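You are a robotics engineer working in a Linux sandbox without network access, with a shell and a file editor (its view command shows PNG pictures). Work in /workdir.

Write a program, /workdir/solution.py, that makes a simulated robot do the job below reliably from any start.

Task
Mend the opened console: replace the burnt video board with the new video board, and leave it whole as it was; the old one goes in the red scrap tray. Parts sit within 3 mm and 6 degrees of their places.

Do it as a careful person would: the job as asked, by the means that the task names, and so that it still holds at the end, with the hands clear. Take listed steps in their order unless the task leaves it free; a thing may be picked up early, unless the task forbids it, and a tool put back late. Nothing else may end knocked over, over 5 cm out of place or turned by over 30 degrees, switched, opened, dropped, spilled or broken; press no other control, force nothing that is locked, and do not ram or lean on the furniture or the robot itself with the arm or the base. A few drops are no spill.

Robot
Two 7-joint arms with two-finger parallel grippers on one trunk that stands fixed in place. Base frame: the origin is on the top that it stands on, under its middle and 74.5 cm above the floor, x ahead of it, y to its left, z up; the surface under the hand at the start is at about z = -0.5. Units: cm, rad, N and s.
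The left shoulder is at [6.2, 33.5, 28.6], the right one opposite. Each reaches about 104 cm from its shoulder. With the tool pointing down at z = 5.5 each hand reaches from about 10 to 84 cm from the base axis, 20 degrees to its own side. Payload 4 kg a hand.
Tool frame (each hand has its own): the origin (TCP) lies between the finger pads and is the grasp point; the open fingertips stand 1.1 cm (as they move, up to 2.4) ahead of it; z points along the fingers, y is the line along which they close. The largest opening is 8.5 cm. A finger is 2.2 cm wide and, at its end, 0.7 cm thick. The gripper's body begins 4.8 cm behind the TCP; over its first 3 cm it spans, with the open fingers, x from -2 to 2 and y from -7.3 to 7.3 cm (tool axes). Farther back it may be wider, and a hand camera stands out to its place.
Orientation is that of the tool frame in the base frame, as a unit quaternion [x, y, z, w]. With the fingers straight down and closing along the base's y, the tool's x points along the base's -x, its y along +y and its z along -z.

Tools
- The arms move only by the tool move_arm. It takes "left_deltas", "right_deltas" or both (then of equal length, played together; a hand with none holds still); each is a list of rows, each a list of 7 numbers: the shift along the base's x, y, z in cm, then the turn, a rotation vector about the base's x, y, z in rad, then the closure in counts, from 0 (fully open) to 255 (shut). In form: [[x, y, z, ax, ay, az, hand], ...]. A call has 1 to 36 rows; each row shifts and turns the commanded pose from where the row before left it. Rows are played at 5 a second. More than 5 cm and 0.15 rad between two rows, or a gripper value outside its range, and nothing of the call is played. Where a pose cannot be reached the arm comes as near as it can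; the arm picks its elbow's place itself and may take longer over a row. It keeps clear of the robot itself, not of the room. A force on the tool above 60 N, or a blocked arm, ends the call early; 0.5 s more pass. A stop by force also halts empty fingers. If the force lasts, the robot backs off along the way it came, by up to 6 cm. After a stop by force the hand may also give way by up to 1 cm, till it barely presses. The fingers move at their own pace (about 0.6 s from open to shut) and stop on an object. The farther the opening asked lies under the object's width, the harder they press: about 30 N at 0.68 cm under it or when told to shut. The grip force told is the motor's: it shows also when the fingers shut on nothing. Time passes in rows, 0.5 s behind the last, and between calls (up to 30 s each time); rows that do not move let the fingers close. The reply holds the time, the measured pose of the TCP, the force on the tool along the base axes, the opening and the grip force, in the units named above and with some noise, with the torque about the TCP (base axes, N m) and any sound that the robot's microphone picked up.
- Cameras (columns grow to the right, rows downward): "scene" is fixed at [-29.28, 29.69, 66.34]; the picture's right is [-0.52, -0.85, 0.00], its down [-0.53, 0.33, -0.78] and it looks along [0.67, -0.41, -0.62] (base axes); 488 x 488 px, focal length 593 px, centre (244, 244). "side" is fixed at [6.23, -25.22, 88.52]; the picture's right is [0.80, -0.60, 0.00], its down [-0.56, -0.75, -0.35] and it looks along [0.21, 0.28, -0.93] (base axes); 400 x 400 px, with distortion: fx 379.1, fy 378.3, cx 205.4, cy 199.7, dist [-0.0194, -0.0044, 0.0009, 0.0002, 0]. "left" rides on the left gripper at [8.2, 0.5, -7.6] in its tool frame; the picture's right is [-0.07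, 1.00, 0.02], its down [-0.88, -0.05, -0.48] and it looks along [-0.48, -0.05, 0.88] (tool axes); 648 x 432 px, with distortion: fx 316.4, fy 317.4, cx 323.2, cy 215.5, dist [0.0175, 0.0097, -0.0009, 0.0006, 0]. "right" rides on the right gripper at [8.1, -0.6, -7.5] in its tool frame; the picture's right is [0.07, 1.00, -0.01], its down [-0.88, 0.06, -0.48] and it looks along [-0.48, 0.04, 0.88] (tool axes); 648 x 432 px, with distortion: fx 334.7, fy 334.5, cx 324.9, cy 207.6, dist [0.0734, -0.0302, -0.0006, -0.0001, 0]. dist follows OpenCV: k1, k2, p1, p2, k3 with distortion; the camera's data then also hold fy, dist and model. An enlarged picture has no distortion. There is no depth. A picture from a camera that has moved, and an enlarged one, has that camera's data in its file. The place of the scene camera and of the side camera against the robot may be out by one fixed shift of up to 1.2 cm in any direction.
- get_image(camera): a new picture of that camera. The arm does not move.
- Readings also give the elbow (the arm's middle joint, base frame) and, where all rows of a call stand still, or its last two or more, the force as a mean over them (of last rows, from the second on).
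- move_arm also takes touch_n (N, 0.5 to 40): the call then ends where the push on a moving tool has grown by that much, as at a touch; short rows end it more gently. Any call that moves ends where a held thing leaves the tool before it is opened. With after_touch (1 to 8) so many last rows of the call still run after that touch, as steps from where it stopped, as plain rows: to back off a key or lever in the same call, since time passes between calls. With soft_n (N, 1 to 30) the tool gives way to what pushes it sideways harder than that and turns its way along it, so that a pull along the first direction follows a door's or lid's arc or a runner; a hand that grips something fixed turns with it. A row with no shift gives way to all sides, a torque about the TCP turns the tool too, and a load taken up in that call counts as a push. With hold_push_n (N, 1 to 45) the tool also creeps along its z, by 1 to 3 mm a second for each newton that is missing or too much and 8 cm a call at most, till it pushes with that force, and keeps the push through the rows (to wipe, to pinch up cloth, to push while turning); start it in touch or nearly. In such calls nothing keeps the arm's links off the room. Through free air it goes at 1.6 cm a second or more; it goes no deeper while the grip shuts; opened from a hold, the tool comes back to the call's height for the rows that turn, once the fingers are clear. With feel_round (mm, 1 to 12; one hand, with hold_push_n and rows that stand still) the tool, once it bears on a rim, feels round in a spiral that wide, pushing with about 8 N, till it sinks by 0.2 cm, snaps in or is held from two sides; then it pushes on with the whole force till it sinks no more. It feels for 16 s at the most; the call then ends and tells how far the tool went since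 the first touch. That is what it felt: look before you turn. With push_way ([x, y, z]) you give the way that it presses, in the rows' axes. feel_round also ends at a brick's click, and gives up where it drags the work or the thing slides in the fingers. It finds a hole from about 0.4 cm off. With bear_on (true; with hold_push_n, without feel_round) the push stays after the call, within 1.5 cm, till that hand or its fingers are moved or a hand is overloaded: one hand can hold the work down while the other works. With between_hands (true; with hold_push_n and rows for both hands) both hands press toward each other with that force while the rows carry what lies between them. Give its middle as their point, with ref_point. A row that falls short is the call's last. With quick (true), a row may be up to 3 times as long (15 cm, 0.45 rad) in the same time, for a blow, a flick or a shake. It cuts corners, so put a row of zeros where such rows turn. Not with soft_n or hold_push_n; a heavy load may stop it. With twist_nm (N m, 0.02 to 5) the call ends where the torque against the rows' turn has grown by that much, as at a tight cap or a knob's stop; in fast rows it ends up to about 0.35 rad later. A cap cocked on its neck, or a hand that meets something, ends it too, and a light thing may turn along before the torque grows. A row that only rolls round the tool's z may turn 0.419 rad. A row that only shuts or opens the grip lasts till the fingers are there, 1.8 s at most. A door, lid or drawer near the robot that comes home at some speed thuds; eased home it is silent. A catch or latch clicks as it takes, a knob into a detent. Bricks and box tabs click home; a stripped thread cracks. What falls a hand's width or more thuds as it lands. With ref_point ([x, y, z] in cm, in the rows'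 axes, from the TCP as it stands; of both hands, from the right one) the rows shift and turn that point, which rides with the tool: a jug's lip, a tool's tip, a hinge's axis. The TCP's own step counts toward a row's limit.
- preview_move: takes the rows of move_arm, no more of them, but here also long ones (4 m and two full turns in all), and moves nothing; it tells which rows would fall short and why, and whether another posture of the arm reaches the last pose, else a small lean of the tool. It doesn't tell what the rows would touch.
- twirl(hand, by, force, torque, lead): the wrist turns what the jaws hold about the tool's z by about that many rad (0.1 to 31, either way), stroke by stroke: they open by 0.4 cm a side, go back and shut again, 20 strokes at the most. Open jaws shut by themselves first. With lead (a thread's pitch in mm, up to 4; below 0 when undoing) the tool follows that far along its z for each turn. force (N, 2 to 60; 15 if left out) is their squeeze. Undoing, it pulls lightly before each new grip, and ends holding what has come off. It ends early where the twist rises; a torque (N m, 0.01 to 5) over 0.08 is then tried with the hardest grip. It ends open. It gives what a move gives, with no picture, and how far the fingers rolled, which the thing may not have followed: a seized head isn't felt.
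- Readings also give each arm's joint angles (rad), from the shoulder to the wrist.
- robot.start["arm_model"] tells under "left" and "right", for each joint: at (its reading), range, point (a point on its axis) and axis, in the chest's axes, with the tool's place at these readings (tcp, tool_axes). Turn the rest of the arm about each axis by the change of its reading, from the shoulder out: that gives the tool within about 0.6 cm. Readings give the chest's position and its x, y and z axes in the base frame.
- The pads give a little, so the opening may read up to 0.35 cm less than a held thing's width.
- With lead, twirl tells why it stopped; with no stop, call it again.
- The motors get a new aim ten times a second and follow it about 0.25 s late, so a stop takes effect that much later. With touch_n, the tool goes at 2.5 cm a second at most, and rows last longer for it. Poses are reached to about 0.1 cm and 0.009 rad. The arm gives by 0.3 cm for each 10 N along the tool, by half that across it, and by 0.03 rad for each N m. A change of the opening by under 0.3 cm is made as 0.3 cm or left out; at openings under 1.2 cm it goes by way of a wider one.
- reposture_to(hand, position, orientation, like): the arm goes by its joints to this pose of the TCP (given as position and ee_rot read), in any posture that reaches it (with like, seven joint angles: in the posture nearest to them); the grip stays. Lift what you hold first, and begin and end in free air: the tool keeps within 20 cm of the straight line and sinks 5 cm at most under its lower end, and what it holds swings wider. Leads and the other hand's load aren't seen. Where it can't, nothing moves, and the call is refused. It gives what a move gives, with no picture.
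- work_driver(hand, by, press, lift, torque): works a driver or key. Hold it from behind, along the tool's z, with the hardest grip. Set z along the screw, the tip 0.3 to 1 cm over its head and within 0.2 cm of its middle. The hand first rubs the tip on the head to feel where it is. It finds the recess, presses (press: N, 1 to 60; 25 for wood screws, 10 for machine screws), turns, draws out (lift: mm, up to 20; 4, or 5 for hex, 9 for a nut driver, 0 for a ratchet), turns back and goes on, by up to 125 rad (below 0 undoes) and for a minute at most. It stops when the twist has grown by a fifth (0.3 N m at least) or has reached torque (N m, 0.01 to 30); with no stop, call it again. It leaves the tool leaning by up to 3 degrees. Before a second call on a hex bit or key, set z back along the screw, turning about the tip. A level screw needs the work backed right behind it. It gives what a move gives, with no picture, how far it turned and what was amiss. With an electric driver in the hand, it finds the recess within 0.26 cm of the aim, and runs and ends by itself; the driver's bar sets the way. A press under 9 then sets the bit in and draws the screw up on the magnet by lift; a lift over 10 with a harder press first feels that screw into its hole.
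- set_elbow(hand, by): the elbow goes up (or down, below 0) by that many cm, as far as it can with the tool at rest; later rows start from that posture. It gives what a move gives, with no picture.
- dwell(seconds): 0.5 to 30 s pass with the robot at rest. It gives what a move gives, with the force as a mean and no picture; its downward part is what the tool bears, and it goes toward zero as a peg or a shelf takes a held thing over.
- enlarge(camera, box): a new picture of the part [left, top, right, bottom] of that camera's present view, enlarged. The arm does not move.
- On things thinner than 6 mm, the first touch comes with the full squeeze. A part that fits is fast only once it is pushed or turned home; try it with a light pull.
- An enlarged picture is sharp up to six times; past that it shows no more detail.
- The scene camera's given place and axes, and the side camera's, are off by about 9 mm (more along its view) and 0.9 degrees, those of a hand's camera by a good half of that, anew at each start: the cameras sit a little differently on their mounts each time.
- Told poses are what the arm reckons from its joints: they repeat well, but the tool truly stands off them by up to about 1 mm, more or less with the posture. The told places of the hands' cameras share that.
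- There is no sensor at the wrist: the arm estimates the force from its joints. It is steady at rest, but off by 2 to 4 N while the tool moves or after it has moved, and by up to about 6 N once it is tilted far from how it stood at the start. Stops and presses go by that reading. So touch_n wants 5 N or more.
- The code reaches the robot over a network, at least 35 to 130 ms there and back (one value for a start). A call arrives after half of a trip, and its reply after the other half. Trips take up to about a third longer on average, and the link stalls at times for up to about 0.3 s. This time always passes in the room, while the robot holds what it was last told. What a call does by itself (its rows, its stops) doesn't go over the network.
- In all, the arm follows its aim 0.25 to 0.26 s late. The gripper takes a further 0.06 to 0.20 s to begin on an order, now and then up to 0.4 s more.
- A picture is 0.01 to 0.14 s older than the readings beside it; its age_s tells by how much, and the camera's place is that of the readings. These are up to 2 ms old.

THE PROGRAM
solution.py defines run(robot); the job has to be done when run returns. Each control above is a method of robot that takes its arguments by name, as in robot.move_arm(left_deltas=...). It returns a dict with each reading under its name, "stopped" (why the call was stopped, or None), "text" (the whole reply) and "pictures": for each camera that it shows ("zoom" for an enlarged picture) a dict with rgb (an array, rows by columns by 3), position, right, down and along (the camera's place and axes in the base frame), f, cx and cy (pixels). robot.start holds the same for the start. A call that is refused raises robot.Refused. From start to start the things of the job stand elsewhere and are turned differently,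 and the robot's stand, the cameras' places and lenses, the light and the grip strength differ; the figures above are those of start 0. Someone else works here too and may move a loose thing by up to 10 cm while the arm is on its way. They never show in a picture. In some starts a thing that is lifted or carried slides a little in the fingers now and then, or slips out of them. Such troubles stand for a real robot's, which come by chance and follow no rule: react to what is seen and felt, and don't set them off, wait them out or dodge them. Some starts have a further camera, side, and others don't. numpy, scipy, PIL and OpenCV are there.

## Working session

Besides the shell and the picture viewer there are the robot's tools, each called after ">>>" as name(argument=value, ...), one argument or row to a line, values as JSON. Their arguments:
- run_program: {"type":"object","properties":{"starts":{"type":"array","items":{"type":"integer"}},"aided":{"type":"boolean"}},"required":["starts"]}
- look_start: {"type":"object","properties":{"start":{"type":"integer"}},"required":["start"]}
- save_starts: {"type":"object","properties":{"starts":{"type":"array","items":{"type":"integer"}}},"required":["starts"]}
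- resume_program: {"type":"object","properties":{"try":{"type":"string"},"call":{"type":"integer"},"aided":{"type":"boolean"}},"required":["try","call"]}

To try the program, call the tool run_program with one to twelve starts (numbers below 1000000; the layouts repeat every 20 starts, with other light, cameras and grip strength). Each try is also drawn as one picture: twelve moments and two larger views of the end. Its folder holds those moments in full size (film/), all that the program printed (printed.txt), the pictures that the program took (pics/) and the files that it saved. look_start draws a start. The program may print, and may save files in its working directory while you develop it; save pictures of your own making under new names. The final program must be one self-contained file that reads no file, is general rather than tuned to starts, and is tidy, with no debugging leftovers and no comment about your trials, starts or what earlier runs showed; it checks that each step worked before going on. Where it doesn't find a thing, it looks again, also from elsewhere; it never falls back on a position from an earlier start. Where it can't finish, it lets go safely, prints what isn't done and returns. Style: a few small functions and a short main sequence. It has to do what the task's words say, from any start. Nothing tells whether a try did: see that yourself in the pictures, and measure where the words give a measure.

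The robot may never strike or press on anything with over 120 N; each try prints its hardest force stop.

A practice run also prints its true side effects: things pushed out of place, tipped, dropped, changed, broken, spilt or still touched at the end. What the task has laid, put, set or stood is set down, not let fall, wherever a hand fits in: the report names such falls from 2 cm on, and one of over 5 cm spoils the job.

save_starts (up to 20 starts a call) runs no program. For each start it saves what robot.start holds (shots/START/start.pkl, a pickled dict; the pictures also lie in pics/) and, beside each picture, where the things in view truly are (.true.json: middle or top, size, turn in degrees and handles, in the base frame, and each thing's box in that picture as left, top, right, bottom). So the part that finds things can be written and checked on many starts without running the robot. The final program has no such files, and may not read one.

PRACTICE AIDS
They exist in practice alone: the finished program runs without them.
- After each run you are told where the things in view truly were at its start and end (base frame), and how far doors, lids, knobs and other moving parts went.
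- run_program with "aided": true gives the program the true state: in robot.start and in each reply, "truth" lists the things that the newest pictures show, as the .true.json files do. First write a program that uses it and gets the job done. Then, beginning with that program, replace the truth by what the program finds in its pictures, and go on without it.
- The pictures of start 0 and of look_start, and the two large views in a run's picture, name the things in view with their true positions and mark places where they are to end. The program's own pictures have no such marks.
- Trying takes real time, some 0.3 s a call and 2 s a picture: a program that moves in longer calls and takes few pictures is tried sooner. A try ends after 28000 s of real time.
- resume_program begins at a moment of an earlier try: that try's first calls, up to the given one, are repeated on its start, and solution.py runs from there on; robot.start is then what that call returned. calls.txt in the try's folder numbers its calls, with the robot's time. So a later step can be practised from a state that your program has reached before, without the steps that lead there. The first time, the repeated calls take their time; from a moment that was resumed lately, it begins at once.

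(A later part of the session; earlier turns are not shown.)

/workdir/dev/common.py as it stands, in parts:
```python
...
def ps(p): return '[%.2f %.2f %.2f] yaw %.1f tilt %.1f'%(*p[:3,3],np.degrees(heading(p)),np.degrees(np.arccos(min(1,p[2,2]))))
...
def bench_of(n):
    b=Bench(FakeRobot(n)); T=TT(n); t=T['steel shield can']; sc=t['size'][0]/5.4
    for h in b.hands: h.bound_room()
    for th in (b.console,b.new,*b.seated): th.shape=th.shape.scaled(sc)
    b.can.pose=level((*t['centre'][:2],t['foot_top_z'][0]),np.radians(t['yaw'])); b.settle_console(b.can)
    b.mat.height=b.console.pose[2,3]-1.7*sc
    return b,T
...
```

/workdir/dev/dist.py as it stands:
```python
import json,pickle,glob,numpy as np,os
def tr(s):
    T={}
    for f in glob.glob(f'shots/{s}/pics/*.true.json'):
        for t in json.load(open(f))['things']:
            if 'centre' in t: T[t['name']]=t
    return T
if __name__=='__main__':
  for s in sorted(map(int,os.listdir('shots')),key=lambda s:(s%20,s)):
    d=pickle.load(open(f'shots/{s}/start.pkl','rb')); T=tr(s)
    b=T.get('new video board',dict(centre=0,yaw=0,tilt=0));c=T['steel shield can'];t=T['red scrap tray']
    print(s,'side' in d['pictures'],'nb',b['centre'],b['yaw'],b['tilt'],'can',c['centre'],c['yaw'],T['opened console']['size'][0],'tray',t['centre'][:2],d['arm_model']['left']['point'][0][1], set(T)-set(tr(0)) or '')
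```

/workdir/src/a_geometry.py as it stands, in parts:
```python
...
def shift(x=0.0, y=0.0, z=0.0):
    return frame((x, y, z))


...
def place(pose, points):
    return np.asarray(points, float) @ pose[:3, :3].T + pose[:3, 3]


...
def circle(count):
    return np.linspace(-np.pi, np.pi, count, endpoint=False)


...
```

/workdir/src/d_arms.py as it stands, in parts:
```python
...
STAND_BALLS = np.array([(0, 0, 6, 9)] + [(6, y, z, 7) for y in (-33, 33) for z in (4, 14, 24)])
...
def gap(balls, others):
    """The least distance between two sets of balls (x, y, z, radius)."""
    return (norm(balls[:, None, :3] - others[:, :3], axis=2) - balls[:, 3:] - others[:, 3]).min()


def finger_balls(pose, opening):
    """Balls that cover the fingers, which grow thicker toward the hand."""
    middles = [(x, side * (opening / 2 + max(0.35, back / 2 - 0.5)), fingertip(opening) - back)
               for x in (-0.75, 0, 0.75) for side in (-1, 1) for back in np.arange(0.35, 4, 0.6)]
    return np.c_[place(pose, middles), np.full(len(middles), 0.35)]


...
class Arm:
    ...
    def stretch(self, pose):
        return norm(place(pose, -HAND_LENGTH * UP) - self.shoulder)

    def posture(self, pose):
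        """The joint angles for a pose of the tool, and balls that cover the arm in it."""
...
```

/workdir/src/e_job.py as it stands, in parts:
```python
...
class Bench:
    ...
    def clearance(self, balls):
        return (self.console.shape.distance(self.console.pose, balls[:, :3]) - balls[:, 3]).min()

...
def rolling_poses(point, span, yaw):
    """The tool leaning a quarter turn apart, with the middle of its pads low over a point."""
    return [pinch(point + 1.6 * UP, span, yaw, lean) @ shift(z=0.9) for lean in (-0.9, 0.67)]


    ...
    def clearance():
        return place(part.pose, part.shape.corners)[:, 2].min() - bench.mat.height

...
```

```bash
cd /workdir && cat src/e_job.py
```

```text
# ---------------------------------------------------------------- the bench

class Bench:
    """The two hands and what is known of the things."""

    def __init__(self, robot):
        self.robot = robot
        pictures = robot.start["pictures"]
        self.fixed_cameras = [name for name in ("scene", "side") if name in pictures]
        self.mat = Mat([Picture(pictures[name]) for name in self.fixed_cameras])
        self.hands = left, right = Hand(robot, "left", self.mat), Hand(robot, "right", self.mat)
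        left.other, right.other = right, left
        for hand in self.hands:
            self.mat.extend(hand.picture(pictures[hand.side]))
        self.console = Thing("console", CONSOLE)
        self.tray = Thing("scrap tray", TRAY)
        self.socket = Part("socket", SOCKET, 0)
        self.burnt = Board("burnt board", BURNT_BOARD, SOCKET_TOP)
        self.new = Board("new board", NEW_BOARD, SOCKET_TOP)
        self.can = Can("shield can", CAN, 0)
        self.seated = [self.socket, self.burnt, self.can]

    def overviews(self):
        """New pictures of all cameras, those of the fixed ones with the arms blacked out."""
        for camera in self.fixed_cameras:
            picture = Picture(self.robot.get_image(camera=camera)["pictures"][camera])
            for *middle, radius in np.concatenate([hand.balls([hand.pose]) for hand in self.hands]):
                cv2.circle(picture.rgb, picture.project(middle).astype(int).tolist(),
                           int(radius * picture.pixels_per_cm(middle)), (0, 0, 0), cv2.FILLED)
            yield self.learn_mat(picture)
        for hand in self.hands:
            yield self.learn_mat(hand.look())

    def learn_mat(self, picture):
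        self.mat.extend(picture)
        if not len(self.mat.outline):
            raise Trouble("the job mat is not in view")
        for hand in self.hands:
            hand.bound_room()
        return picture

    def in_console(self, points):
        return self.console.shape.covers(self.console.pose, points).any(-1)

    def ground(self, thing, point):
        """Where a thing would stand under a point: on the mat or, a part, on the main board."""
        inside = isinstance(thing, Part) and self.in_console(point)
        return np.r_[point[:2], self.console.pose[2, 3] if inside else self.mat.height]

    def may_lie(self, thing, points):
        """Which points are on the mat, after a fall also beside it, and not taken by another part."""
        free = self.mat.holds(points, 7 * thing.fallen)
        for part in (self.can, self.burnt, self.new):
            if isinstance(thing, Part) and part is not thing and part.pose is not None:
                free &= norm(points - part.middle, axis=-1) > part.shape.radius
        return free & ~self.in_console(points) if thing is self.can else free

    def clearance(self, balls):
        return (self.console.shape.distance(self.console.pose, balls[:, :3]) - balls[:, 3]).min()

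    def room(self, hand, poses, opening):
        """The arm's room in these poses, with the hand and its open fingers off the console."""
        balls = np.concatenate([hand.balls(poses)] + [finger_balls(pose, opening) for pose in poses])
        return min(hand.room(poses), 8 * self.clearance(balls) - 1)

    def handy(self, point):
        """The hand that is at work, or else the one that reaches a point more easily."""
        return min(self.hands, key=lambda hand: (not hand.load, norm(point - hand.shoulder)))

    @property
    def puller(self):
        """The hand on the tray's side of the console pulls; the other has room to hold it down."""
        return min(self.hands, key=lambda hand: place(inv(self.console.pose), hand.shoulder)[0])

    def settle_console(self, part):
        """Take the console's pose from a part that sits in it."""
        position = part.pose[:3, 3] - part.seat(np.eye(4))[:3, 3]
        self.console.pose = level(position, heading(part.pose))
        for other in self.seated:
            other.pose = other.seat(self.console.pose)


# ---------------------------------------------------------------- looking for things

def look_at(bench, hand, point, distance):
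    """Point the hand's camera at a point. A hand with a load stays low."""
    if hand.load:
        carry(bench, hand, hand.best_view(point, 17))
    else:
        hand.travel(hand.best_view(point, distance))
        hand.open()


def leads(bench, thing):
    """Points where a thing may be: where it was, where its colours show, and ever farther out."""
    origin, slack = (bench.mat.middle, np.inf) if thing.pose is None else (thing.middle, 2 * SEARCH)
    tried = []

    def distance(point):
        return norm(point - origin)

    def untried(points):
        return np.all([norm((points - old)[..., :2], axis=-1) > SEARCH for old in tried], axis=0)

    def allowed(points):
        free = bench.may_lie(thing, points) & untried(points)
        return free if thing is bench.console else free & ~bench.in_console(points)

    if thing.pose is not None:
        yield origin
    while spots := list(filter(untried, bench.mat.spots(1.6 * SEARCH))):
        matches = [match_colours(thing.shape, picture, bench.mat.middle, 42, HEADINGS[::2], allowed)
                   for picture in bench.overviews()]
        score, pose = max((found[0] for found in matches), key=lambda match: match[0])
        sighted, nearest = place(pose, thing.shape.middle), min(spots, key=distance)
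        likely = score > 0.3 and untried(sighted) and distance(sighted) < distance(nearest) + slack
        tried.append(sighted if likely else nearest)
        yield tried[-1]


def find(bench, thing):
    """Follow the leads until a close look shows the thing, and return the hand that saw it."""
    last_seen = thing.pose
    for point in leads(bench, thing):
        ground, hand = bench.ground(thing, point), bench.handy(point)
        try:
            look_at(bench, hand, ground, 16 + 1.2 * thing.shape.radius)
            thing.spot(hand, ground, lambda points: bench.may_lie(thing, points))
            return hand
        except NotFound:
            thing.pose = last_seen
    raise Trouble(f"the {thing.name} is nowhere to be seen")


def calibrate(bench, hand):
    """Look at the can from several sides to learn its size and how the camera really sits."""
    top = place(bench.console.pose, CAN_VENTS.mean(0))
    tours = [[hand.viewpoint(top, distance, yaw + way * swing, pitch) for distance, swing, pitch
              in ((27, 0, 0.1), (16, 0, 0.4), (13, 0.5, -0.1), (15, 1.5, 0))]
             for yaw in circle(16) for way in (-1, 1)]
    guess, views = bench.console.pose, []
    for pose in choose(tours, lambda tour: hand.room(tour) - hand.effort(tour[0])):
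        hand.travel(frame(guess[:3, 3] - bench.console.pose[:3, 3]) @ pose, bench.mat.height + 8)
        picture = hand.zoom(bench.can, place(guess, CAN_VENTS.mean(0)), 3 if views else 5)
        views.append((picture, *vents_like(picture, guess)))
        seen = fit_vents(picture, guess, 1.0)
        sight = seen[:3, 3] - picture.eye
        guess = level(seen[:3, 3] + sight * (guess[2, 3] - seen[2, 3]) / sight[2], heading(seen))
    hand.camera_error, bench.can.pose, scale = fit_camera(views, guess)
    bench.settle_console(bench.can)
    return scale


def survey(bench):
    hand = find(bench, bench.console)
    bench.learn_mat(hand.look())
    scale = np.mean([calibrate(bench, hand), calibrate(bench, hand.other)])
    for thing in (bench.console, bench.new, *bench.seated):
        thing.shape = thing.shape.scaled(scale)
    bench.mat.height = bench.console.pose[2, 3] - CASE_DEPTH * scale


def find_seat(bench):
    """Find the console anew, and in it the uppermost part."""
    known, part = bench.console.pose, bench.seated[-1]
    hand = find(bench, bench.console)
    part.pose = part.seat(known if close(known, bench.console.pose, 1.5, 0.12) else bench.console.pose)
    look_at(bench, hand, part.pose[:3, 3], 17)
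    with suppress(NotFound):
        part.measure(hand)
    bench.settle_console(part)


def free_place(bench, hand):
    """A pose on the bare mat, near the seat, with room for a part and the fingers."""
    seat = shift(z=bench.mat.height - bench.console.pose[2, 3]) @ bench.console.pose
    grid = square_grid(seat, 140, 0.25)

    def room(option):
        pose, spare = option
        return (max(hand.room([pose @ grip]) for grip in grips(bench.can)) + min(spare, 1.5)
                - 0.1 * norm(pose[:3, 3] - seat[:3, 3]))

    for point in place(seat, [(2, -7, 0), (14, -2, 0), (22, 6, 0), (-12, -7, 0)]):
        with suppress(NotFound):
            look_at(bench, hand, point, 26)
            colours, shown = bench.learn_mat(hand.look()).colours_at(grid)
            bare = cv2.medianBlur(np.uint8((colours["mat"] > 0.3) & shown), 3)
            free = cv2.erode(bare, np.ones((25, 39)), borderValue=0)
            spare = 0.25 * cv2.distanceTransform(free, cv2.DIST_L2, 3)[::3, ::3]
            places = [level(spot, heading(seat)) for spot in grid[::3, ::3][spare > 0]]
            return choose(list(zip(places, spare[spare > 0])), room)[0]
    raise NotFound("there is no free place on the mat")


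# ---------------------------------------------------------------- handling parts

def bracing_poses(bench, hand):
    """The way of shut fingers to bare main board beside the seat, leaning away from the other hand."""
    console = bench.console
    other = hand.other.balls([hand.other.pose, shift(z=2) @ hand.other.pose])
    spot = console.pose @ frame(console.shape.scale * np.array([3.7, 3.3, 0]))

    def poses(way, lean, roll):
        start, tool = spot @ turn(z=way) @ shift(z=1.4), turn(z=roll) @ DOWN @ shift(z=-fingertip(0))
        return [start @ shift(15, 0, 7) @ tool, start @ turn(y=lean) @ shift(z=3) @ tool,
                start @ turn(y=lean) @ tool]

    def room(way_in):
        balls = hand.balls(way_in)
        return min(hand.room(way_in), gap(balls, other) + 1, bench.clearance(balls - (0, 0, 1.4, 0)) + 1)

    return choose([poses(*option) for option in product(np.arange(0.3, 1.9, 0.3), (0.5, 0.6, 0.7), circle(16))],
                  room)


@contextmanager
def holding_console_down(bench, hand):
    upright, leaning, low = bracing_poses(bench, hand)
    hand.open(0)
    hand.travel(upright, crowded=True)
    try:
        hand.glide(leaning)
        hand.move(low, step=1.0)
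        if not hand.lift(-1.8, step=0.15, touch_n=TOUCH):
            raise Trouble("the fingers did not meet the console")
        hand.move(hand.pose, rest=8, hold_push_n=38, push_way=[0, 0, -1], bear_on=True)
        yield
    finally:
        hand.lift(3.5, step=0.5, rest=0)
        hand.move(leaning, step=1.0, rest=0)
        hand.glide(upright)


def take_hold(hand, part, grip, span):
    hand.travel(part.pose @ grip @ shift(z=-3.5))
    hand.open(span + part.leeway)
    part.measure(hand)
    hand.move(part.pose @ grip @ shift(z=-1.6), step=1.0)
    hand.move(part.pose @ grip, step=0.3, touch_n=TOUCH)
    if not close(hand.pose, part.pose @ grip, 0.4, 0.1):
        part.blocked.append(part.pose @ grip)
        raise Trouble(f"the fingers met something beside the {part.name}")
    hand.grasp(part, grip, span)
    part.blocked.clear()


def rolling_poses(point, span, yaw):
    """The tool leaning a quarter turn apart, with the middle of its pads low over a point."""
    return [pinch(point + 1.6 * UP, span, yaw, lean) @ shift(z=0.9) for lean in (-0.9, 0.67)]


def roll_upright(bench, hand, part, way):
    """Take a tipped part by its ends and give it a quarter turn; way (1, -1) is the camera's side."""
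    span, ground = np.ptp(part.shape.corners[:, 0]), bench.ground(part, part.middle)
    poses = rolling_poses(ground, span, heading(part.pose) + way * np.pi / 2)
    before, after = poses[::way * np.sign(part.quarters)]
    hand.travel(shift(z=4) @ before, bench.mat.height + 8)
    hand.open(span + part.leeway)
    hand.move(before, step=0.4, touch_n=2 * TOUCH)
    hand.grasp(part, inv(part.pose) @ hand.pose, span)
    hand.lift(2, step=0.5)
    hand.other.step_aside(hand.balls(poses))
    hand.glide(shift(z=2) @ after)
    set_down(bench, hand)


def put_right(bench, part):
    """Move a part that lies hemmed in or tipped over to a free place, and stand it upright."""
    hand = bench.handy(part.middle)
    spot = free_place(bench, hand)
    face, length = turn(x=part.quarters * np.pi / 2), np.ptp(part.shape.corners[:, 0])

    def room_here(option):
        pose, opening = part.pose @ option[0], option[1] + part.leeway
        return (bench.room(hand, [pose, pose @ shift(z=-3.5)], opening) - 2 * tilt(pose @ DOWN)
                - sum(close(pose, old, 1, 0.2) for old in part.blocked))

    def room_there(option):
        goal, way = option
        rolling = rolling_poses(spot[:3, 3], length, heading(goal) + way * np.pi / 2)
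        return bench.room(hand, [goal @ grip] + rolling * bool(part.quarters), length + part.leeway)

    grip, span = choose(makeshift_grips(part), room_here)
    goals = [part.shape.resting(spot @ turn(z=yaw) @ face, spot[:3, 3]) for yaw in circle(24)]
    goal, way = choose(list(product(goals, (1, -1))), room_there)
    take_hold(hand, part, grip, span)
    hand.lift(1.6, step=0.4)
    carry(bench, hand, goal @ grip)
    set_down(bench, hand)
    for _ in range(abs(part.quarters)):
        roll_upright(bench, hand, part, way)
    find(bench, part)
    if part.quarters:
        raise Trouble(f"the {part.name} is still not upright")


def pull_out(bench, hand):
    """Pull the held part off its seat while the other hand holds the console down."""
    part = hand.load
    bench.settle_console(part)
    free = shift(z=1.8) @ hand.pose
    with holding_console_down(bench, hand.other):
        hand.clicked = False
        try:
            hand.strain(1)
            hand.clicked |= not hand.move(raised(hand.pose, free[2, 3]), step=0.2, touch_n=2 * TOUCH)
        finally:
            if hand.clicked:
                bench.seated.remove(part)
    if part in bench.seated:
        raise Trouble(f"the {part.name} does not come off")


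def pick_up(bench, part, goal=None):
    """Take a part with the hand and grip that suit it both here and at its goal."""
    if part not in bench.seated:
        find(bench, part)
        if part.blocked or tilt(part.pose) > 0.45:
            put_right(bench, part)
    poses = [part.pose, part.pose @ shift(z=3.5)] + ([] if goal is None else [goal])
    hands = [bench.puller] if part in (*bench.seated, bench.burnt) else bench.hands
    options = [(hand, grip, 2.5 * rank) for hand in hands for rank, grip in enumerate(grips(part))]
    hand, grip, _ = choose(options, lambda option: (
        option[0].room([pose @ option[1] for pose in poses]) - option[2]
        - 0.01 * norm(option[0].pose[:3, 3] - part.middle)))
    take_hold(hand, part, grip, part.length * part.shape.scale)
    if part in bench.seated:
        pull_out(bench, hand)
    else:
        hand.lift(1.6, step=0.4)
    hand.look_at_load()
    return hand


def carry(bench, hand, target):
    """Take the load over a pose of the tool, just high enough to clear what is on the way."""
    console = bench.console
    hang = place(inv(hand.grip), hand.load.shape.corners)[:, 2].max()

    def height(way):
        tops = console.shape.high[console.shape.covers(console.pose, way, 3).any(0), 2]
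        return console.pose[2, 3] + tops.max(initial=1.7) + 0.8 + hang

    way = np.linspace(hand.pose[:3, 3], target[:3, 3], 30)
    hand.travel(raised(target, height(way[-1:])), height(way))


def set_down(bench, hand):
    """Lower the load until it stands, and let go."""
    part = hand.load

    def clearance():
        return place(part.pose, part.shape.corners)[:, 2].min() - bench.mat.height

    if not hand.lift(-clearance() - 1, step=0.2, touch_n=TOUCH):
        raise Trouble(f"the {part.name} met nothing to stand on")
    if clearance() > 1.1:
        hand.look_at_load()
    if clearance() > 1.1:
        raise Trouble(f"something is in the way under the {part.name}")
    hand.release()


def line_up(bench, hand):
    """Bring the load right over its seat, by looks at both."""
    part, below = hand.load, bench.seated[-1]
    carry(bench, hand, part.seat(bench.console.pose) @ hand.grip @ shift(x=-2.3))
    below.measure(hand)
    bench.settle_console(below)
    above = shift(z=1.0) @ part.seat(bench.console.pose)
    hand.look_at_load()
    hand.move(raised(above, part.pose[2, 3]) @ hand.grip, step=1.0)
    for _ in range(4):
        hand.move(above @ hand.grip, step=0.5)
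        hand.look_at_load()
        if close(part.pose, above, 0.1, 0.03):
            break


def enter_seat(bench, hand):
    """Lower the load between the guides of its seat. If it lands on them, feel for the way in."""
    part = hand.load

    def entered():
        hand.look_at_load()
        return close(part.pose, part.seat(bench.console.pose), 0.5, 0.1)

    for _ in range(2):
        line_up(bench, hand)
        hand.move(shift(z=-0.5) @ part.seat(bench.console.pose) @ hand.grip, step=0.1, touch_n=TOUCH)
        if entered():
            return
        hand.move(hand.pose, rest=2, hold_push_n=10, feel_round=4)
        if entered():
            return
        hand.lift(1.0, step=0.2)
    raise Trouble(f"the {part.name} does not enter its seat")


def press_on_top(hand, part):
    """Press a part home with the tips of the shut fingers."""
    above = place(part.pose, part.top) + (fingertip(0) + 0.6) * UP
    hand.open(0)
    hand.move(level(above, heading(hand.pose)) @ DOWN, step=1.0)
    hand.lift(-1.4, step=0.15, touch_n=TOUCH)
    hand.strain(-1)
    hand.lift(2.5, step=1.0)
    hand.open()


# ---------------------------------------------------------------- the steps

def take_off_can(bench):
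    goal = free_place(bench, bench.puller)
    hand = pick_up(bench, bench.can, goal)
    carry(bench, hand, goal @ hand.grip)
    set_down(bench, hand)


def is_scrapped(bench):
    find(bench, bench.tray)
    if bench.burnt in bench.seated:
        return False
    find(bench, bench.burnt)
    return bench.tray.shape.covers(bench.tray.pose, bench.burnt.middle, -1.5).all()


def carry_over_tray(bench, hand):
    for _ in range(3):
        aim = bench.tray.middle
        poses = [hand.over(aim + 2 * UP, roll) for roll in circle(24)]
        carry(bench, hand, choose(poses, lambda pose: hand.room([pose]) - hand.effort(pose)))
        try:
            bench.tray.spot(hand, bench.ground(bench.tray, aim))
        except NotFound:
            find(bench, bench.tray)
        if norm(bench.tray.middle - aim) < 1.2:
            return
    raise Trouble("the scrap tray is not under the hand")


def scrap_burnt_board(bench):
    if is_scrapped(bench):
        return
    hand = pick_up(bench, bench.burnt)
    carry_over_tray(bench, hand)
    set_down(bench, hand)
    if not is_scrapped(bench):
        raise Trouble("the burnt board is not in the tray")


def fit(bench, part):
    hand = pick_up(bench, part, part.seat(bench.console.pose))
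    hand.clicked = False
    enter_seat(bench, hand)
    bench.seated.append(part)
    hand.strain(-1)
    hand.release()
    if not hand.clicked:
        part.measure(hand)
        press_on_top(hand, part)
    part.measure(hand)
    if not (hand.clicked and close(part.pose, part.seat(bench.console.pose), 0.3, 0.08)):
        raise Trouble(f"the {part.name} has not clicked into its seat")


def empty_hands(bench):
    """Put down or let go whatever is held, and lift the hands clear."""
    for hand in bench.hands:
        if hand.load in bench.seated:
            hand.release()
        elif hand.load:
            with suppress(NotFound):
                carry(bench, hand, free_place(bench, hand) @ hand.grip)
            set_down(bench, hand)
        hand.move(raised(hand.pose, bench.mat.height + 16))


def attempt(bench, step):
    """Run a step; after trouble, start it afresh a few times."""
    for number in range(5):
        try:
            if number:
                empty_hands(bench)
                if step is not survey:
                    find_seat(bench)
            step(bench)
            return True
        except (Trouble, ValueError, RuntimeError, cv2.error) as trouble:
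            print(f"Trouble: {trouble}.")
    return False


def run(robot):
    bench = Bench(robot)
    steps = [("find the console", survey),
             ("take the shield can off", take_off_can),
             ("put the burnt board in the scrap tray", scrap_burnt_board),
             ("fit the new board", lambda bench: fit(bench, bench.new)),
             ("put the shield can back", lambda bench: fit(bench, bench.can))]
    while steps and attempt(bench, steps[0][1]):
        steps.pop(0)
    with suppress(Trouble):
        empty_hands(bench)
    print("Not done: " + "; ".join(name for name, _ in steps) if steps else "The console is mended.")
```

```bash
cd /workdir && cat dev/common.py && cat dev/drop.py && cat dev/debug.py && ls dev runs | head -120
```

```text
import sys,glob,pickle,time,os,json
sys.path.insert(0,'/workdir/dev')
exec(''.join(open(f).read() for f in sorted(glob.glob('/workdir/src/[a-z]_*.py'))))
np.set_printoptions(suppress=True,linewidth=170,precision=3)
from dist import tr
def TT(s):
    T=tr(s%20); T.update(tr(s)); return T
def draw(pic,shape,pose,col=(255,0,255),im=None):
    im=pic.rgb[...,::-1].copy() if im is None else im
    p,_=shape.edges(place(inv(pose),pic.eye),.09 if shape.radius<5 else .3); w=place(pose,p); ok=pic.shows(w)&(shape.first_hit(pose,pic.eye,w)[1]>.985)
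    for u in pic.project(w[ok]): cv2.circle(im,tuple(np.round(u*16).astype(int)),16,col,-1,cv2.LINE_AA,4)
    return im
def sheet(ims,cols,out='/tmp/a.png',size=(648,432)):
    ims=[cv2.resize(i,size,interpolation=cv2.INTER_AREA) for i in ims]; ims+=[0*ims[0]]*(-len(ims)%cols)
    cv2.imwrite(out,np.vstack([np.hstack(ims[i:i+cols]) for i in range(0,len(ims),cols)]))
def ps(p): return '[%.2f %.2f %.2f] yaw %.1f tilt %.1f'%(*p[:3,3],np.degrees(heading(p)),np.degrees(np.arccos(min(1,p[2,2]))))
SH={'new board':NEW_BOARD,'burnt board':BURNT_BOARD,'socket':SOCKET,'shield can':CAN,'scrap tray':TRAY,'console':CONSOLE}
def rec(f):
    d=pickle.load(open(f,'rb')); p=Picture.__new__(Picture); p.rgb=np.ascontiguousarray(cv2.imdecode(d['jpg'],1)[...,::-1]); p.pose,p.focal,p.centre=d['pose'],d['focal'],d['centre']
    p.screens=[(Shape(b,(),s),q) for b,s,q in d['screens']]; d['pic']=p; d['shape']=SH[d['name']].scaled(d['scale']); d['file']=f
    return d
def label(im,t): cv2.putText(im,t,(3,16),0,.55,(0,255,255),1,cv2.LINE_AA); return im
class FakeRobot:
    Refused=KeyError
    def __init__(s,n): s.start=pickle.load(open(f'/workdir/shots/{n}/start.pkl','rb'))
def bench_of(n):
    b=Bench(FakeRobot(n)); T=TT(n); t=T['steel shield can']; sc=t['size'][0]/5.4
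    for h in b.hands: h.bound_room()
    for th in (b.console,b.new,*b.seated): th.shape=th.shape.scaled(sc)
    b.can.pose=level((*t['centre'][:2],t['foot_top_z'][0]),np.radians(t['yaw'])); b.settle_console(b.can)
    b.mat.height=b.console.pose[2,3]-1.7*sc
    return b,T
class FakeHand:
    def __init__(s,pic,load=None): s.pic,s.load=pic,load
    def zoom(s,*a): return s.pic

import itertools as _it
_rng = []
_left = {('burnt board', False): 1, ('new board', False): 2, ('shield can', True): 2}
def carry(bench, hand, target, _g=carry):
    if not _rng: _rng.append(np.random.default_rng(int(abs(hand.camera_error[0, 3]) * 1e6)))
    key = (hand.load.name, bench.new in bench.seated)
    way = (target[:3, 3] - hand.pose[:3, 3]) * (1, 1, 0)
    if _left.get(key) and _sys._getframe(1).f_code.co_name != 'turn_upright':
        _left[key] -= 1; u = min(_rng[0].uniform(1.5, 9), norm(way) * _rng[0].uniform(.3, 1))
        mid = frame(u * unit(way)) @ hand.pose; name = hand.load.name
        _g(bench, hand, mid)
        hand.robot.move_arm(**{hand.side + '_deltas': [[0] * 6 + [255 * (1 - (hand.width + .6) / 8.5)]] * 3})
        hand.robot.get_image(camera=hand.side); t = _S['truth'][_NAMES[name]]
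        _log('DROP', name, 'after %.1f' % u, 'console xyz', place(inv(bench.console.pose), hand.load.pose[:3, 3]), 'landed', place(inv(bench.console.pose), t['centre']), 'tilt', t['tilt'])
        hand.lift(0.01, rest=3)
    return _g(bench, hand, target)
def leads(bench, thing, _g=leads):
    yield from _it.islice(_g(bench, thing), 7)
    raise SystemError('lost ' + thing.name)
def run(robot, _g=run):
    try: _g(robot)
    except SystemError as e: print(e)


# ======== development log
import pickle as _pk, time as _tm, sys as _sys
np.set_printoptions(suppress=True, linewidth=170, precision=2)
_S = dict(n=0, t=0, truth={}, pic=None, k=0, depth=0)
_LOG = open('log.txt', 'w')
def _log(*a): print('%3d %5.1f' % (_S['n'], _S['t']), ' ' * _S['depth'], *a, file=_LOG, flush=True)
def _ps(p): return 'None' if p is None else '[%.2f %.2f %.2f] y%.1f t%.1f' % (*p[:3, 3], np.degrees(heading(p)), np.degrees(tilt(p)))
class _Robot:
    def __init__(s, r): s._r = r; s.start = r.start; s.Refused = r.Refused
    def __getattr__(s, name):
        def f(**kw):
            _S['n'] += 1
            try: d = getattr(s._r, name)(**kw)
            except s.Refused as e: _log(name, 'REFUSED', e, kw); raise
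            _S['t'] = d.get('time_s', _S['t'])
            for t in d.get('truth') or []:
                if 'centre' in t: _S['truth'][t['name']] = t
            if name in ('move_arm', 'reposture_to'):
                side = kw.get('hand') or ('left' if 'left_deltas' in kw else 'right')
                extra = [l for l in d['text'].split('\n') if l and not l.startswith(('left_', 'right_', 'chest', 'time_s', 'left joints', 'right joints', 'stopped'))]
                q = np.array(d[side + '_joint angles'])
                _log(name[:4], side[0], np.sum(kw[side + '_deltas'], 0)[:3] if name == 'move_arm' else 'dq %.2f' % abs(q - kw['like']).max(), '->', d[side + '_position'], 'F', d[side + '_force'], 'w', d[side + '_width'], 'q357', q[[2, 4, 6]], (d['stopped'] or '')[:150], *extra)
            return d
        return f
_NAMES = {'shield can': 'steel shield can', 'new board': 'new video board', 'burnt board': 'burnt video board', 'scrap tray': 'red scrap tray', 'console': 'opened console'}
def _wrap_look(cls, m):
    g = cls.__dict__[m]
    def f(self, hand, *a, **k):
        before = self.pose; err = None; _S['shares'] = []; n0 = len(_S.setdefault('pics', []))
        try: return g(self, hand, *a, **k)
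        except Trouble as e: err = e; raise
        finally:
            t = _S['truth'].get(_NAMES.get(self.name))
            _log(m.upper(), self.name, _ps(before), '=>', err or _ps(self.pose), np.array(_S['shares']), *(['TRUE d', self.middle - t['centre'], 'y', t['yaw'], 't', t.get('tilt')] if t and self.pose is not None else []))
            if _S['pics'][n0:]:
                p = _S['pics'][n0]
                _pk.dump(dict(name=self.name, scale=self.shape.scale, before=before, after=self.pose, args=[x for x in a if isinstance(x, np.ndarray)], err=str(err), truth=t, pose=p.pose, focal=p.focal, centre=p.centre,
                              jpg=cv2.imencode('.jpg', p.rgb[..., ::-1], [cv2.IMWRITE_JPEG_QUALITY, 97, cv2.IMWRITE_JPEG_SAMPLING_FACTOR, cv2.IMWRITE_JPEG_SAMPLING_FACTOR_444])[1], screens=[(s.boxes, s.scale, q) for s, q in p.screens], held=hand.load is self, hand=hand.pose), open('%03d_%s_%s.pkl' % (p.n, m, self.name.split()[0]), 'wb'))
    setattr(cls, m, f)
for _c in (Thing, Part, Board, Can):
    for _m in ('spot', 'measure'):
        if _m in _c.__dict__ and (_c, _m) != (Part, 'spot'): _wrap_look(_c, _m)
def _pic(self, *a, _g=Hand.picture, **k):
    p = _g(self, *a, **k); p.n = _S['n']; _S.setdefault('pics', []).append(p); return p
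Hand.picture = _pic
def fit_edges(*a, _g=fit_edges, **k):
    r = _g(*a, **k); _S.setdefault('shares', []).append(r[0]); return r
def match_colours(*a, _g=match_colours, **k):
    r = _g(*a, **k); _log('match', a[0].colours[0], 'reach', a[3], '%.2f' % r[0][0], _ps(r[0][1])); return r
def fit_camera(*a, _g=fit_camera):
    r = _g(*a); _log('CAMERA', r[0][:3, 3], _ps(r[1]), '%.4f' % r[2], _S['truth'].get('steel shield can')); return r
def _trace(name):
    g = globals()[name]
    def f(*a, **k):
        _log('>', name, *[x.name if isinstance(x, Thing) else x.side for x in a if isinstance(x, (Thing, Hand))]); _S['depth'] += 1
        try: return g(*a, **k)
        except Trouble as e: _log('TROUBLE in', name, e); raise
        finally: _S['depth'] -= 1
    globals()[name] = f
for _n in 'find calibrate find_seat free_place bracing_poses take_hold pull_out pick_up carry set_down line_up press_on_top enter_seat take_off_can scrap_burnt_board fit empty_hands turn_upright'.split():
    if _n in globals(): _trace(_n)
def choose(options, room, _g=choose):
    t = _tm.process_time()
    try: r = _g(options, room)
    except Trouble: _log('choose FAILED', _sys._getframe(1).f_code.co_name, len(options), max([room(o) for o in options], default=None)); raise
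    _log('choose', _sys._getframe(1).f_code.co_name, len(options), 'room %.1f' % room(r), '%.1fs' % (_tm.process_time() - t)); return r
def run(robot, _g=run):
    t = _tm.time(); _g(_Robot(robot)); print('calls', _S['n'], 'real %.0f s' % (_tm.time() - t), 'cpu %.0f' % _tm.process_time())
dev:
bench_far.py
bench_find.py
bench_fit.py
bench_spot.py
build.sh
col.py
common.py
debug.py
dist.py
drop.py
e1.py
e2.py
e3.py
e4.py
e5.py
e6.py
ed.py
g1.py
g2.py
lg.sh
lib.py
mont.py
t1.py
t2.py
t3.py
t4.py
t5.py
t6.py
top.py
v.py
vis0.py

runs:
002_start0
005_start0
006_start0
007_start0
008_start0
009_start0
010_start0
011_start0
012_start0
013_start0
013_start1
013_start11
013_start18
014_start1
014_start11
014_start18
014_start2
014_start3
014_start4
014_start5
014_start6
015_start2
017_start11
018_start10
018_start12
018_start13
018_start14
018_start15
018_start18
018_start19
018_start2
018_start3
018_start7
018_start8
018_start9
019_start16
020_start17
020_start20
020_start21
020_start22
020_start23
020_start24
020_start25
020_start26
020_start27
020_start31
020_start38
020_start51
021_start26
022_start28
022_start29
022_start30
022_start32
022_start33
022_start34
022_start35
022_start36
```

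```bash
cd /workdir && cat > dev/r1.py <<'E'
from common import *
def terms(b,h,pose,opening):
    a,balls=h.posture(pose)
    fb=finger_balls(pose,opening)
    return np.array([3*(h.stretch(pose)-27),3*(71.3-h.stretch(pose)),*(15*(h.wrist_limits-abs(a[4:]))-5),20*a[5]-4,gap(balls,STAND_BALLS)+1,
      -(balls[:, :3] @ h.walls[:, :3].T + h.walls[:, 3] + balls[:, 3:]).max(), 8*b.clearance(balls)-1, 8*b.clearance(fb)-1, (balls[:,2]-balls[:,3]).min()-b.mat.height])
print('near far q5 q6 q7 q6lo stand walls cons fing floor')
for n in (0,8,9,10,12,13,15,16):
    b,T=bench_of(n)
    seat=shift(z=b.mat.height-b.console.pose[2,3])@b.console.pose
    print('start',n,ps(b.console.pose),'mat',b.mat.outline.min(0),b.mat.outline.max(0))
    for P in ((0,-7),(14,-2),(14,5)):
        pt=place(seat,(*P,0))
        for h in b.hands:
            best=None
            for yaw in circle(24):
                ps_=rolling_poses(pt,4.4,yaw)
                t=np.min([terms(b,h,p,5.4) for p in ps_],0)
                if best is None or t[:-1].min()>best[0]: best=(t[:-1].min(),yaw,t)
            print('  ',P,pt[:2].round(0),h.side[0],'%.1f yaw %.0f'%(best[0],np.degrees(best[1])),best[2].round(1))
E
cd dev && python r1.py
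```

```text
near far q5 q6 q7 q6lo stand walls cons fing floorTraceback (most recent call last):
  File "/workdir/dev/r1.py", line 9, in <module>
    b,T=bench_of(n)
        ~~~~~~~~^^^
  File "/workdir/dev/common.py", line 27, in bench_of
    b=Bench(FakeRobot(n)); T=TT(n); t=T['steel shield can']; sc=t['size'][0]/5.4
                                      ~^^^^^^^^^^^^^^^^^^^^
KeyError: 'steel shield can'
```

View /workdir/start0/pics/000_scene.png

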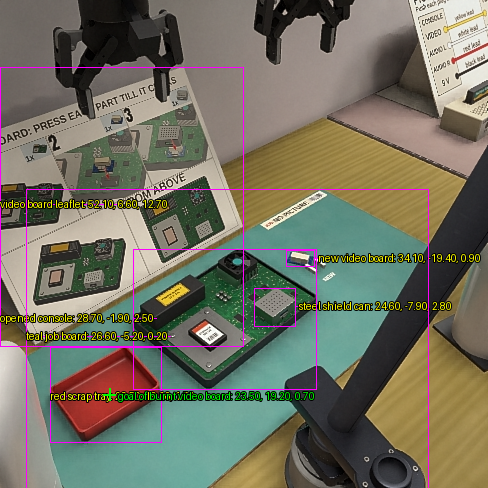

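```bash
cd /workdir && python dev/r1.py
```

```text
near far q5 q6 q7 q6lo stand walls cons fing floor
start 0 [24.60 -7.90 1.80] yaw -75.0 tilt 0.0 mat [  3.5 -42.5] [47. 32.]
   (0, -7) [ 18. -10.] l -0.9 yaw -150 [56.1 54.8  4.8  8.6 -0.9 16.7  3.7  0.8  1.5  2.5  1.4]
   (0, -7) [ 18. -10.] r -4.1 yaw -45 [ 1.8 87.5  2.5  9.4 -4.1  8.9 -2.   3.6 10.7  0.2  1.4]
   (14, -2) [ 26. -22.] l -0.7 yaw 0 [85.8  9.4  4.2  2.5  4.1 17.6  1.1 -0.7 20.9 15.7  1.4]
   (14, -2) [ 26. -22.] r -3.5 yaw -45 [  8.4 110.    5.6  13.7  -3.5  11.8   5.3   3.6   9.2  15.3   1.4]
   (14, 5) [ 33. -20.] l -1.9 yaw 0 [79.8  0.8  2.4 -0.   3.7 15.9  2.2 -1.9 10.8 14.4  1.4]
   (14, 5) [ 33. -20.] r -1.8 yaw -30 [-0.4 80.3 -1.8 10.2 -0.7 12.8  7.8  1.   9.2 12.5  1.4]
start 8 [32.40 -9.20 2.10] yaw -101.0 tilt 0.0 mat [ 18.5 -47. ] [56.5 31.5]
   (0, -7) [26. -8.] l 0.5 yaw -180 [41.6 31.   2.8  2.8  1.  10.7  2.3  0.5  2.2  3.5  1.4]
   (0, -7) [26. -8.] r -2.5 yaw -60 [10.8 70.   1.7  7.3 -2.5  9.6  7.9  3.9  4.8  0.8  1.4]
   (14, -2) [ 28. -23.] l -1.9 yaw -135 [84.2  3.5  3.4  0.9  4.2 16.8 -1.9  3.9 -0.1 15.6  1.4]
   (14, -2) [ 28. -23.] r -2.3 yaw 90 [  0.3 101.5   2.7  12.6  -1.5  11.5   9.6  -1.6  -2.3  27.2   1.4]
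   (14, 5) [ 35. -24.] l 0.4 yaw -150 [121.4  10.3   7.8   3.9   7.7  24.    0.8   2.9   0.4  12.1   1.4]
   (14, 5) [ 35. -24.] r -2.9 yaw 135 [ 1.3 70.6 -0.8  7.1 -2.9  9.2 12.8  3.9  5.7 16.2  1.4]
start 9 [25.90 -9.10 1.90] yaw -74.0 tilt 0.0 mat [  8. -43.] [50.  31.5]
   (0, -7) [ 19. -11.] l -1.6 yaw -150 [61.7 51.2  5.2  8.3 -0.2 17.2  2.  -1.6 -1.1  0.   1.4]
   (0, -7) [ 19. -11.] r -3.8 yaw 120 [-0.9 95.5  1.  12.  -0.7 11.7  0.3  3.6  4.2 -3.8  1.4]
   (14, -2) [ 28. -23.] l -2.1 yaw -135 [85.7  1.7  3.4  0.5  4.3 16.8 -2.1  3.6  0.7  6.5  1.4]
   (14, -2) [ 28. -23.] r -2.7 yaw -45 [  5.5 105.    4.2  13.2  -2.7  11.7   6.4   3.6   7.8   9.8   1.4]
   (14, 5) [ 35. -21.] l -2.4 yaw -135 [97.   4.3  5.2  1.8  5.5 19.   3.7 -1.5 -2.4  6.5  1.4]
   (14, 5) [ 35. -21.] r -3.2 yaw -30 [-2.3 75.9 -3.2  9.6 -0.1 13.2  9.   2.8  7.8  6.8  1.4]
start 10 [33.40 -1.40 2.40] yaw -75.0 tilt 0.0 mat [ 15. -35.] [54.5 40. ]
   (0, -7) [27. -3.] l -0.4 yaw -150 [58.1 66.8  8.2  8.2 -0.4 15.1  5.4  1.3 -0.2  0.8  1.4]
   (0, -7) [27. -3.] r -1.3 yaw 165 [24.  60.7  3.3  6.4 -1.3 10.5  2.2  3.7 -0.3 -1.1  1.4]
   (14, -2) [ 35. -15.] l 1.3 yaw -135 [88.1 20.8  5.6  4.8  4.  19.1  4.7  3.1  1.3  8.7  1.4]
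   (14, -2) [ 35. -15.] r -2.0 yaw 150 [ 9.  59.1 -0.7  5.7 -2.   9.5 12.7  0.4 17.7 13.7  1.4]
   (14, 5) [ 42. -14.] l -0.5 yaw 30 [102.6  20.1   7.    5.4   5.3  21.6   4.6  -0.5  12.6  14.2   1.4]
   (14, 5) [ 42. -14.] r -0.3 yaw -75 [42.1 54.7  5.9  6.2 -0.1 12.2 12.6  4.1 -0.3 24.8  1.4]
start 12 [28.60 -8.20 2.40] yaw -79.0 tilt 0.0 mat [ 10.  -44.5] [52.  33.5]
   (0, -7) [ 22. -10.] l -1.8 yaw -180 [47.3 35.6  4.6  3.7  1.2 11.7  0.6 -1.6 -1.8  0.1  1.4]
   (0, -7) [ 22. -10.] r -3.3 yaw -60 [-1.6 76.2 -0.4  7.8 -3.3  9.   4.2  4.   7.3 -3.   1.4]
   (14, -2) [ 29. -22.] l -3.0 yaw 0 [86.2  3.   3.7  0.8  4.5 17.1 -0.  -3.  18.1  9.1  1.4]
   (14, -2) [ 29. -22.] r -3.6 yaw -45 [  8.2 100.9   4.1  12.6  -3.6  12.3   7.3   4.    7.6   6.2   1.4]
   (14, 5) [ 36. -21.] l -2.5 yaw 30 [113.3  11.6   8.4   3.3   7.   21.6  -2.5   1.3  -0.5   9.5   1.4]
   (14, 5) [ 36. -21.] r -2.8 yaw -75 [27.4 82.3  6.8  9.1 -2.8 11.6 12.9  4.  -0.5 18.   1.4]
start 13 [29.10 -9.00 1.90] yaw -88.0 tilt 0.0 mat [ 14.5 -42. ] [49.5 29.5]
   (0, -7) [22. -9.] l -0.4 yaw -165 [61.7 50.6  8.1  6.5  1.  14.6  3.2  0.5 -0.4  1.   1.4]
   (0, -7) [22. -9.] r -3.3 yaw -60 [-0.2 75.1 -0.5  7.8 -3.3  9.   4.4  3.6  8.7 -1.7  1.4]
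   (14, -2) [ 28. -23.] l -1.6 yaw 0 [88.8  4.3  4.1  1.4  4.6 17.6 -0.2 -1.6 21.1 17.3  1.4]
   (14, -2) [ 28. -23.] r -2.8 yaw -45 [  5.6 105.8   4.4  13.3  -2.8  11.7   6.3   3.6   7.8   8.1   1.4]
   (14, 5) [ 35. -23.] l -3.4 yaw -150 [119.3  13.5   7.9   4.2   7.2  23.3   0.6  -3.4  -1.1   7.7   1.4]
   (14, 5) [ 35. -23.] r -2.9 yaw -90 [ 9.9 75.8  2.3  8.1 -2.9  9.5 12.9  3.6 -1.7 22.6  1.4]
start 15 [28.10 -1.50 2.20] yaw -88.0 tilt 0.0 mat [ 14.5 -36. ] [50.  39.5]
   (0, -7) [21. -2.] l -1.8 yaw -165 [39.6 66.9  6.8  7.7 -1.1 12.4 -1.8 -1.1 -1.5 -0.2  1.4]
   (0, -7) [21. -2.] r -2.3 yaw -180 [14.  59.5  0.6  6.  -1.8  9.7 -2.3 -0.2 -2.3  2.9  1.4]
   (14, -2) [ 27. -16.] l 1.7 yaw -165 [80.4 28.1  8.6  4.2  3.6 16.1  1.7  2.4  7.5  7.9  1.4]
   (14, -2) [ 27. -16.] r -3.3 yaw 105 [ 5.3 94.2  2.2 11.8 -2.6 12.3 10.3 -0.6 -3.3 19.4  1.4]
   (14, 5) [ 34. -15.] l 1.0 yaw 0 [65.5 10.3  1.   1.7  1.5 14.9  6.9  1.4  9.7 11.4  1.4]
   (14, 5) [ 34. -15.] r -2.8 yaw -90 [ 2.1 59.5 -2.8  5.7 -2.4  9.3 12.7  3.8 -1.4 20.2  1.4]
start 16 [30.90 -5.60 2.40] yaw -102.0 tilt 0.0 mat [ 17. -45.] [56.5 32.5]
   (0, -7) [24. -4.] l 0.0 yaw -165 [46.1 55.7  6.6  6.4  0.  12.8  1.4  1.6  1.2  0.   1.4]
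   (0, -7) [24. -4.] r -1.9 yaw -60 [10.1 59.7 -0.2  5.8 -1.9  9.5  5.3  2.   3.8  0.8  1.4]
   (14, -2) [ 26. -19.] l -0.4 yaw -180 [74.7  6.4  6.3 -0.4  4.8 13.4  3.5  2.5 11.4 15.1  1.4]
   (14, -2) [ 26. -19.] r -2.1 yaw -30 [  1.5 101.    3.   12.4  -2.1  11.7   4.4  -2.1  19.   14.4   1.4]
   (14, 5) [ 33. -20.] l -0.2 yaw 0 [80.2  0.7  2.6 -0.2  3.9 16.   1.9  2.6 16.9 18.1  1.4]
   (14, 5) [ 33. -20.] r -1.7 yaw -30 [-1.5 80.9 -1.7 10.  -0.9 12.8  8.2  4.2 10.3 13.7  1.4]
```

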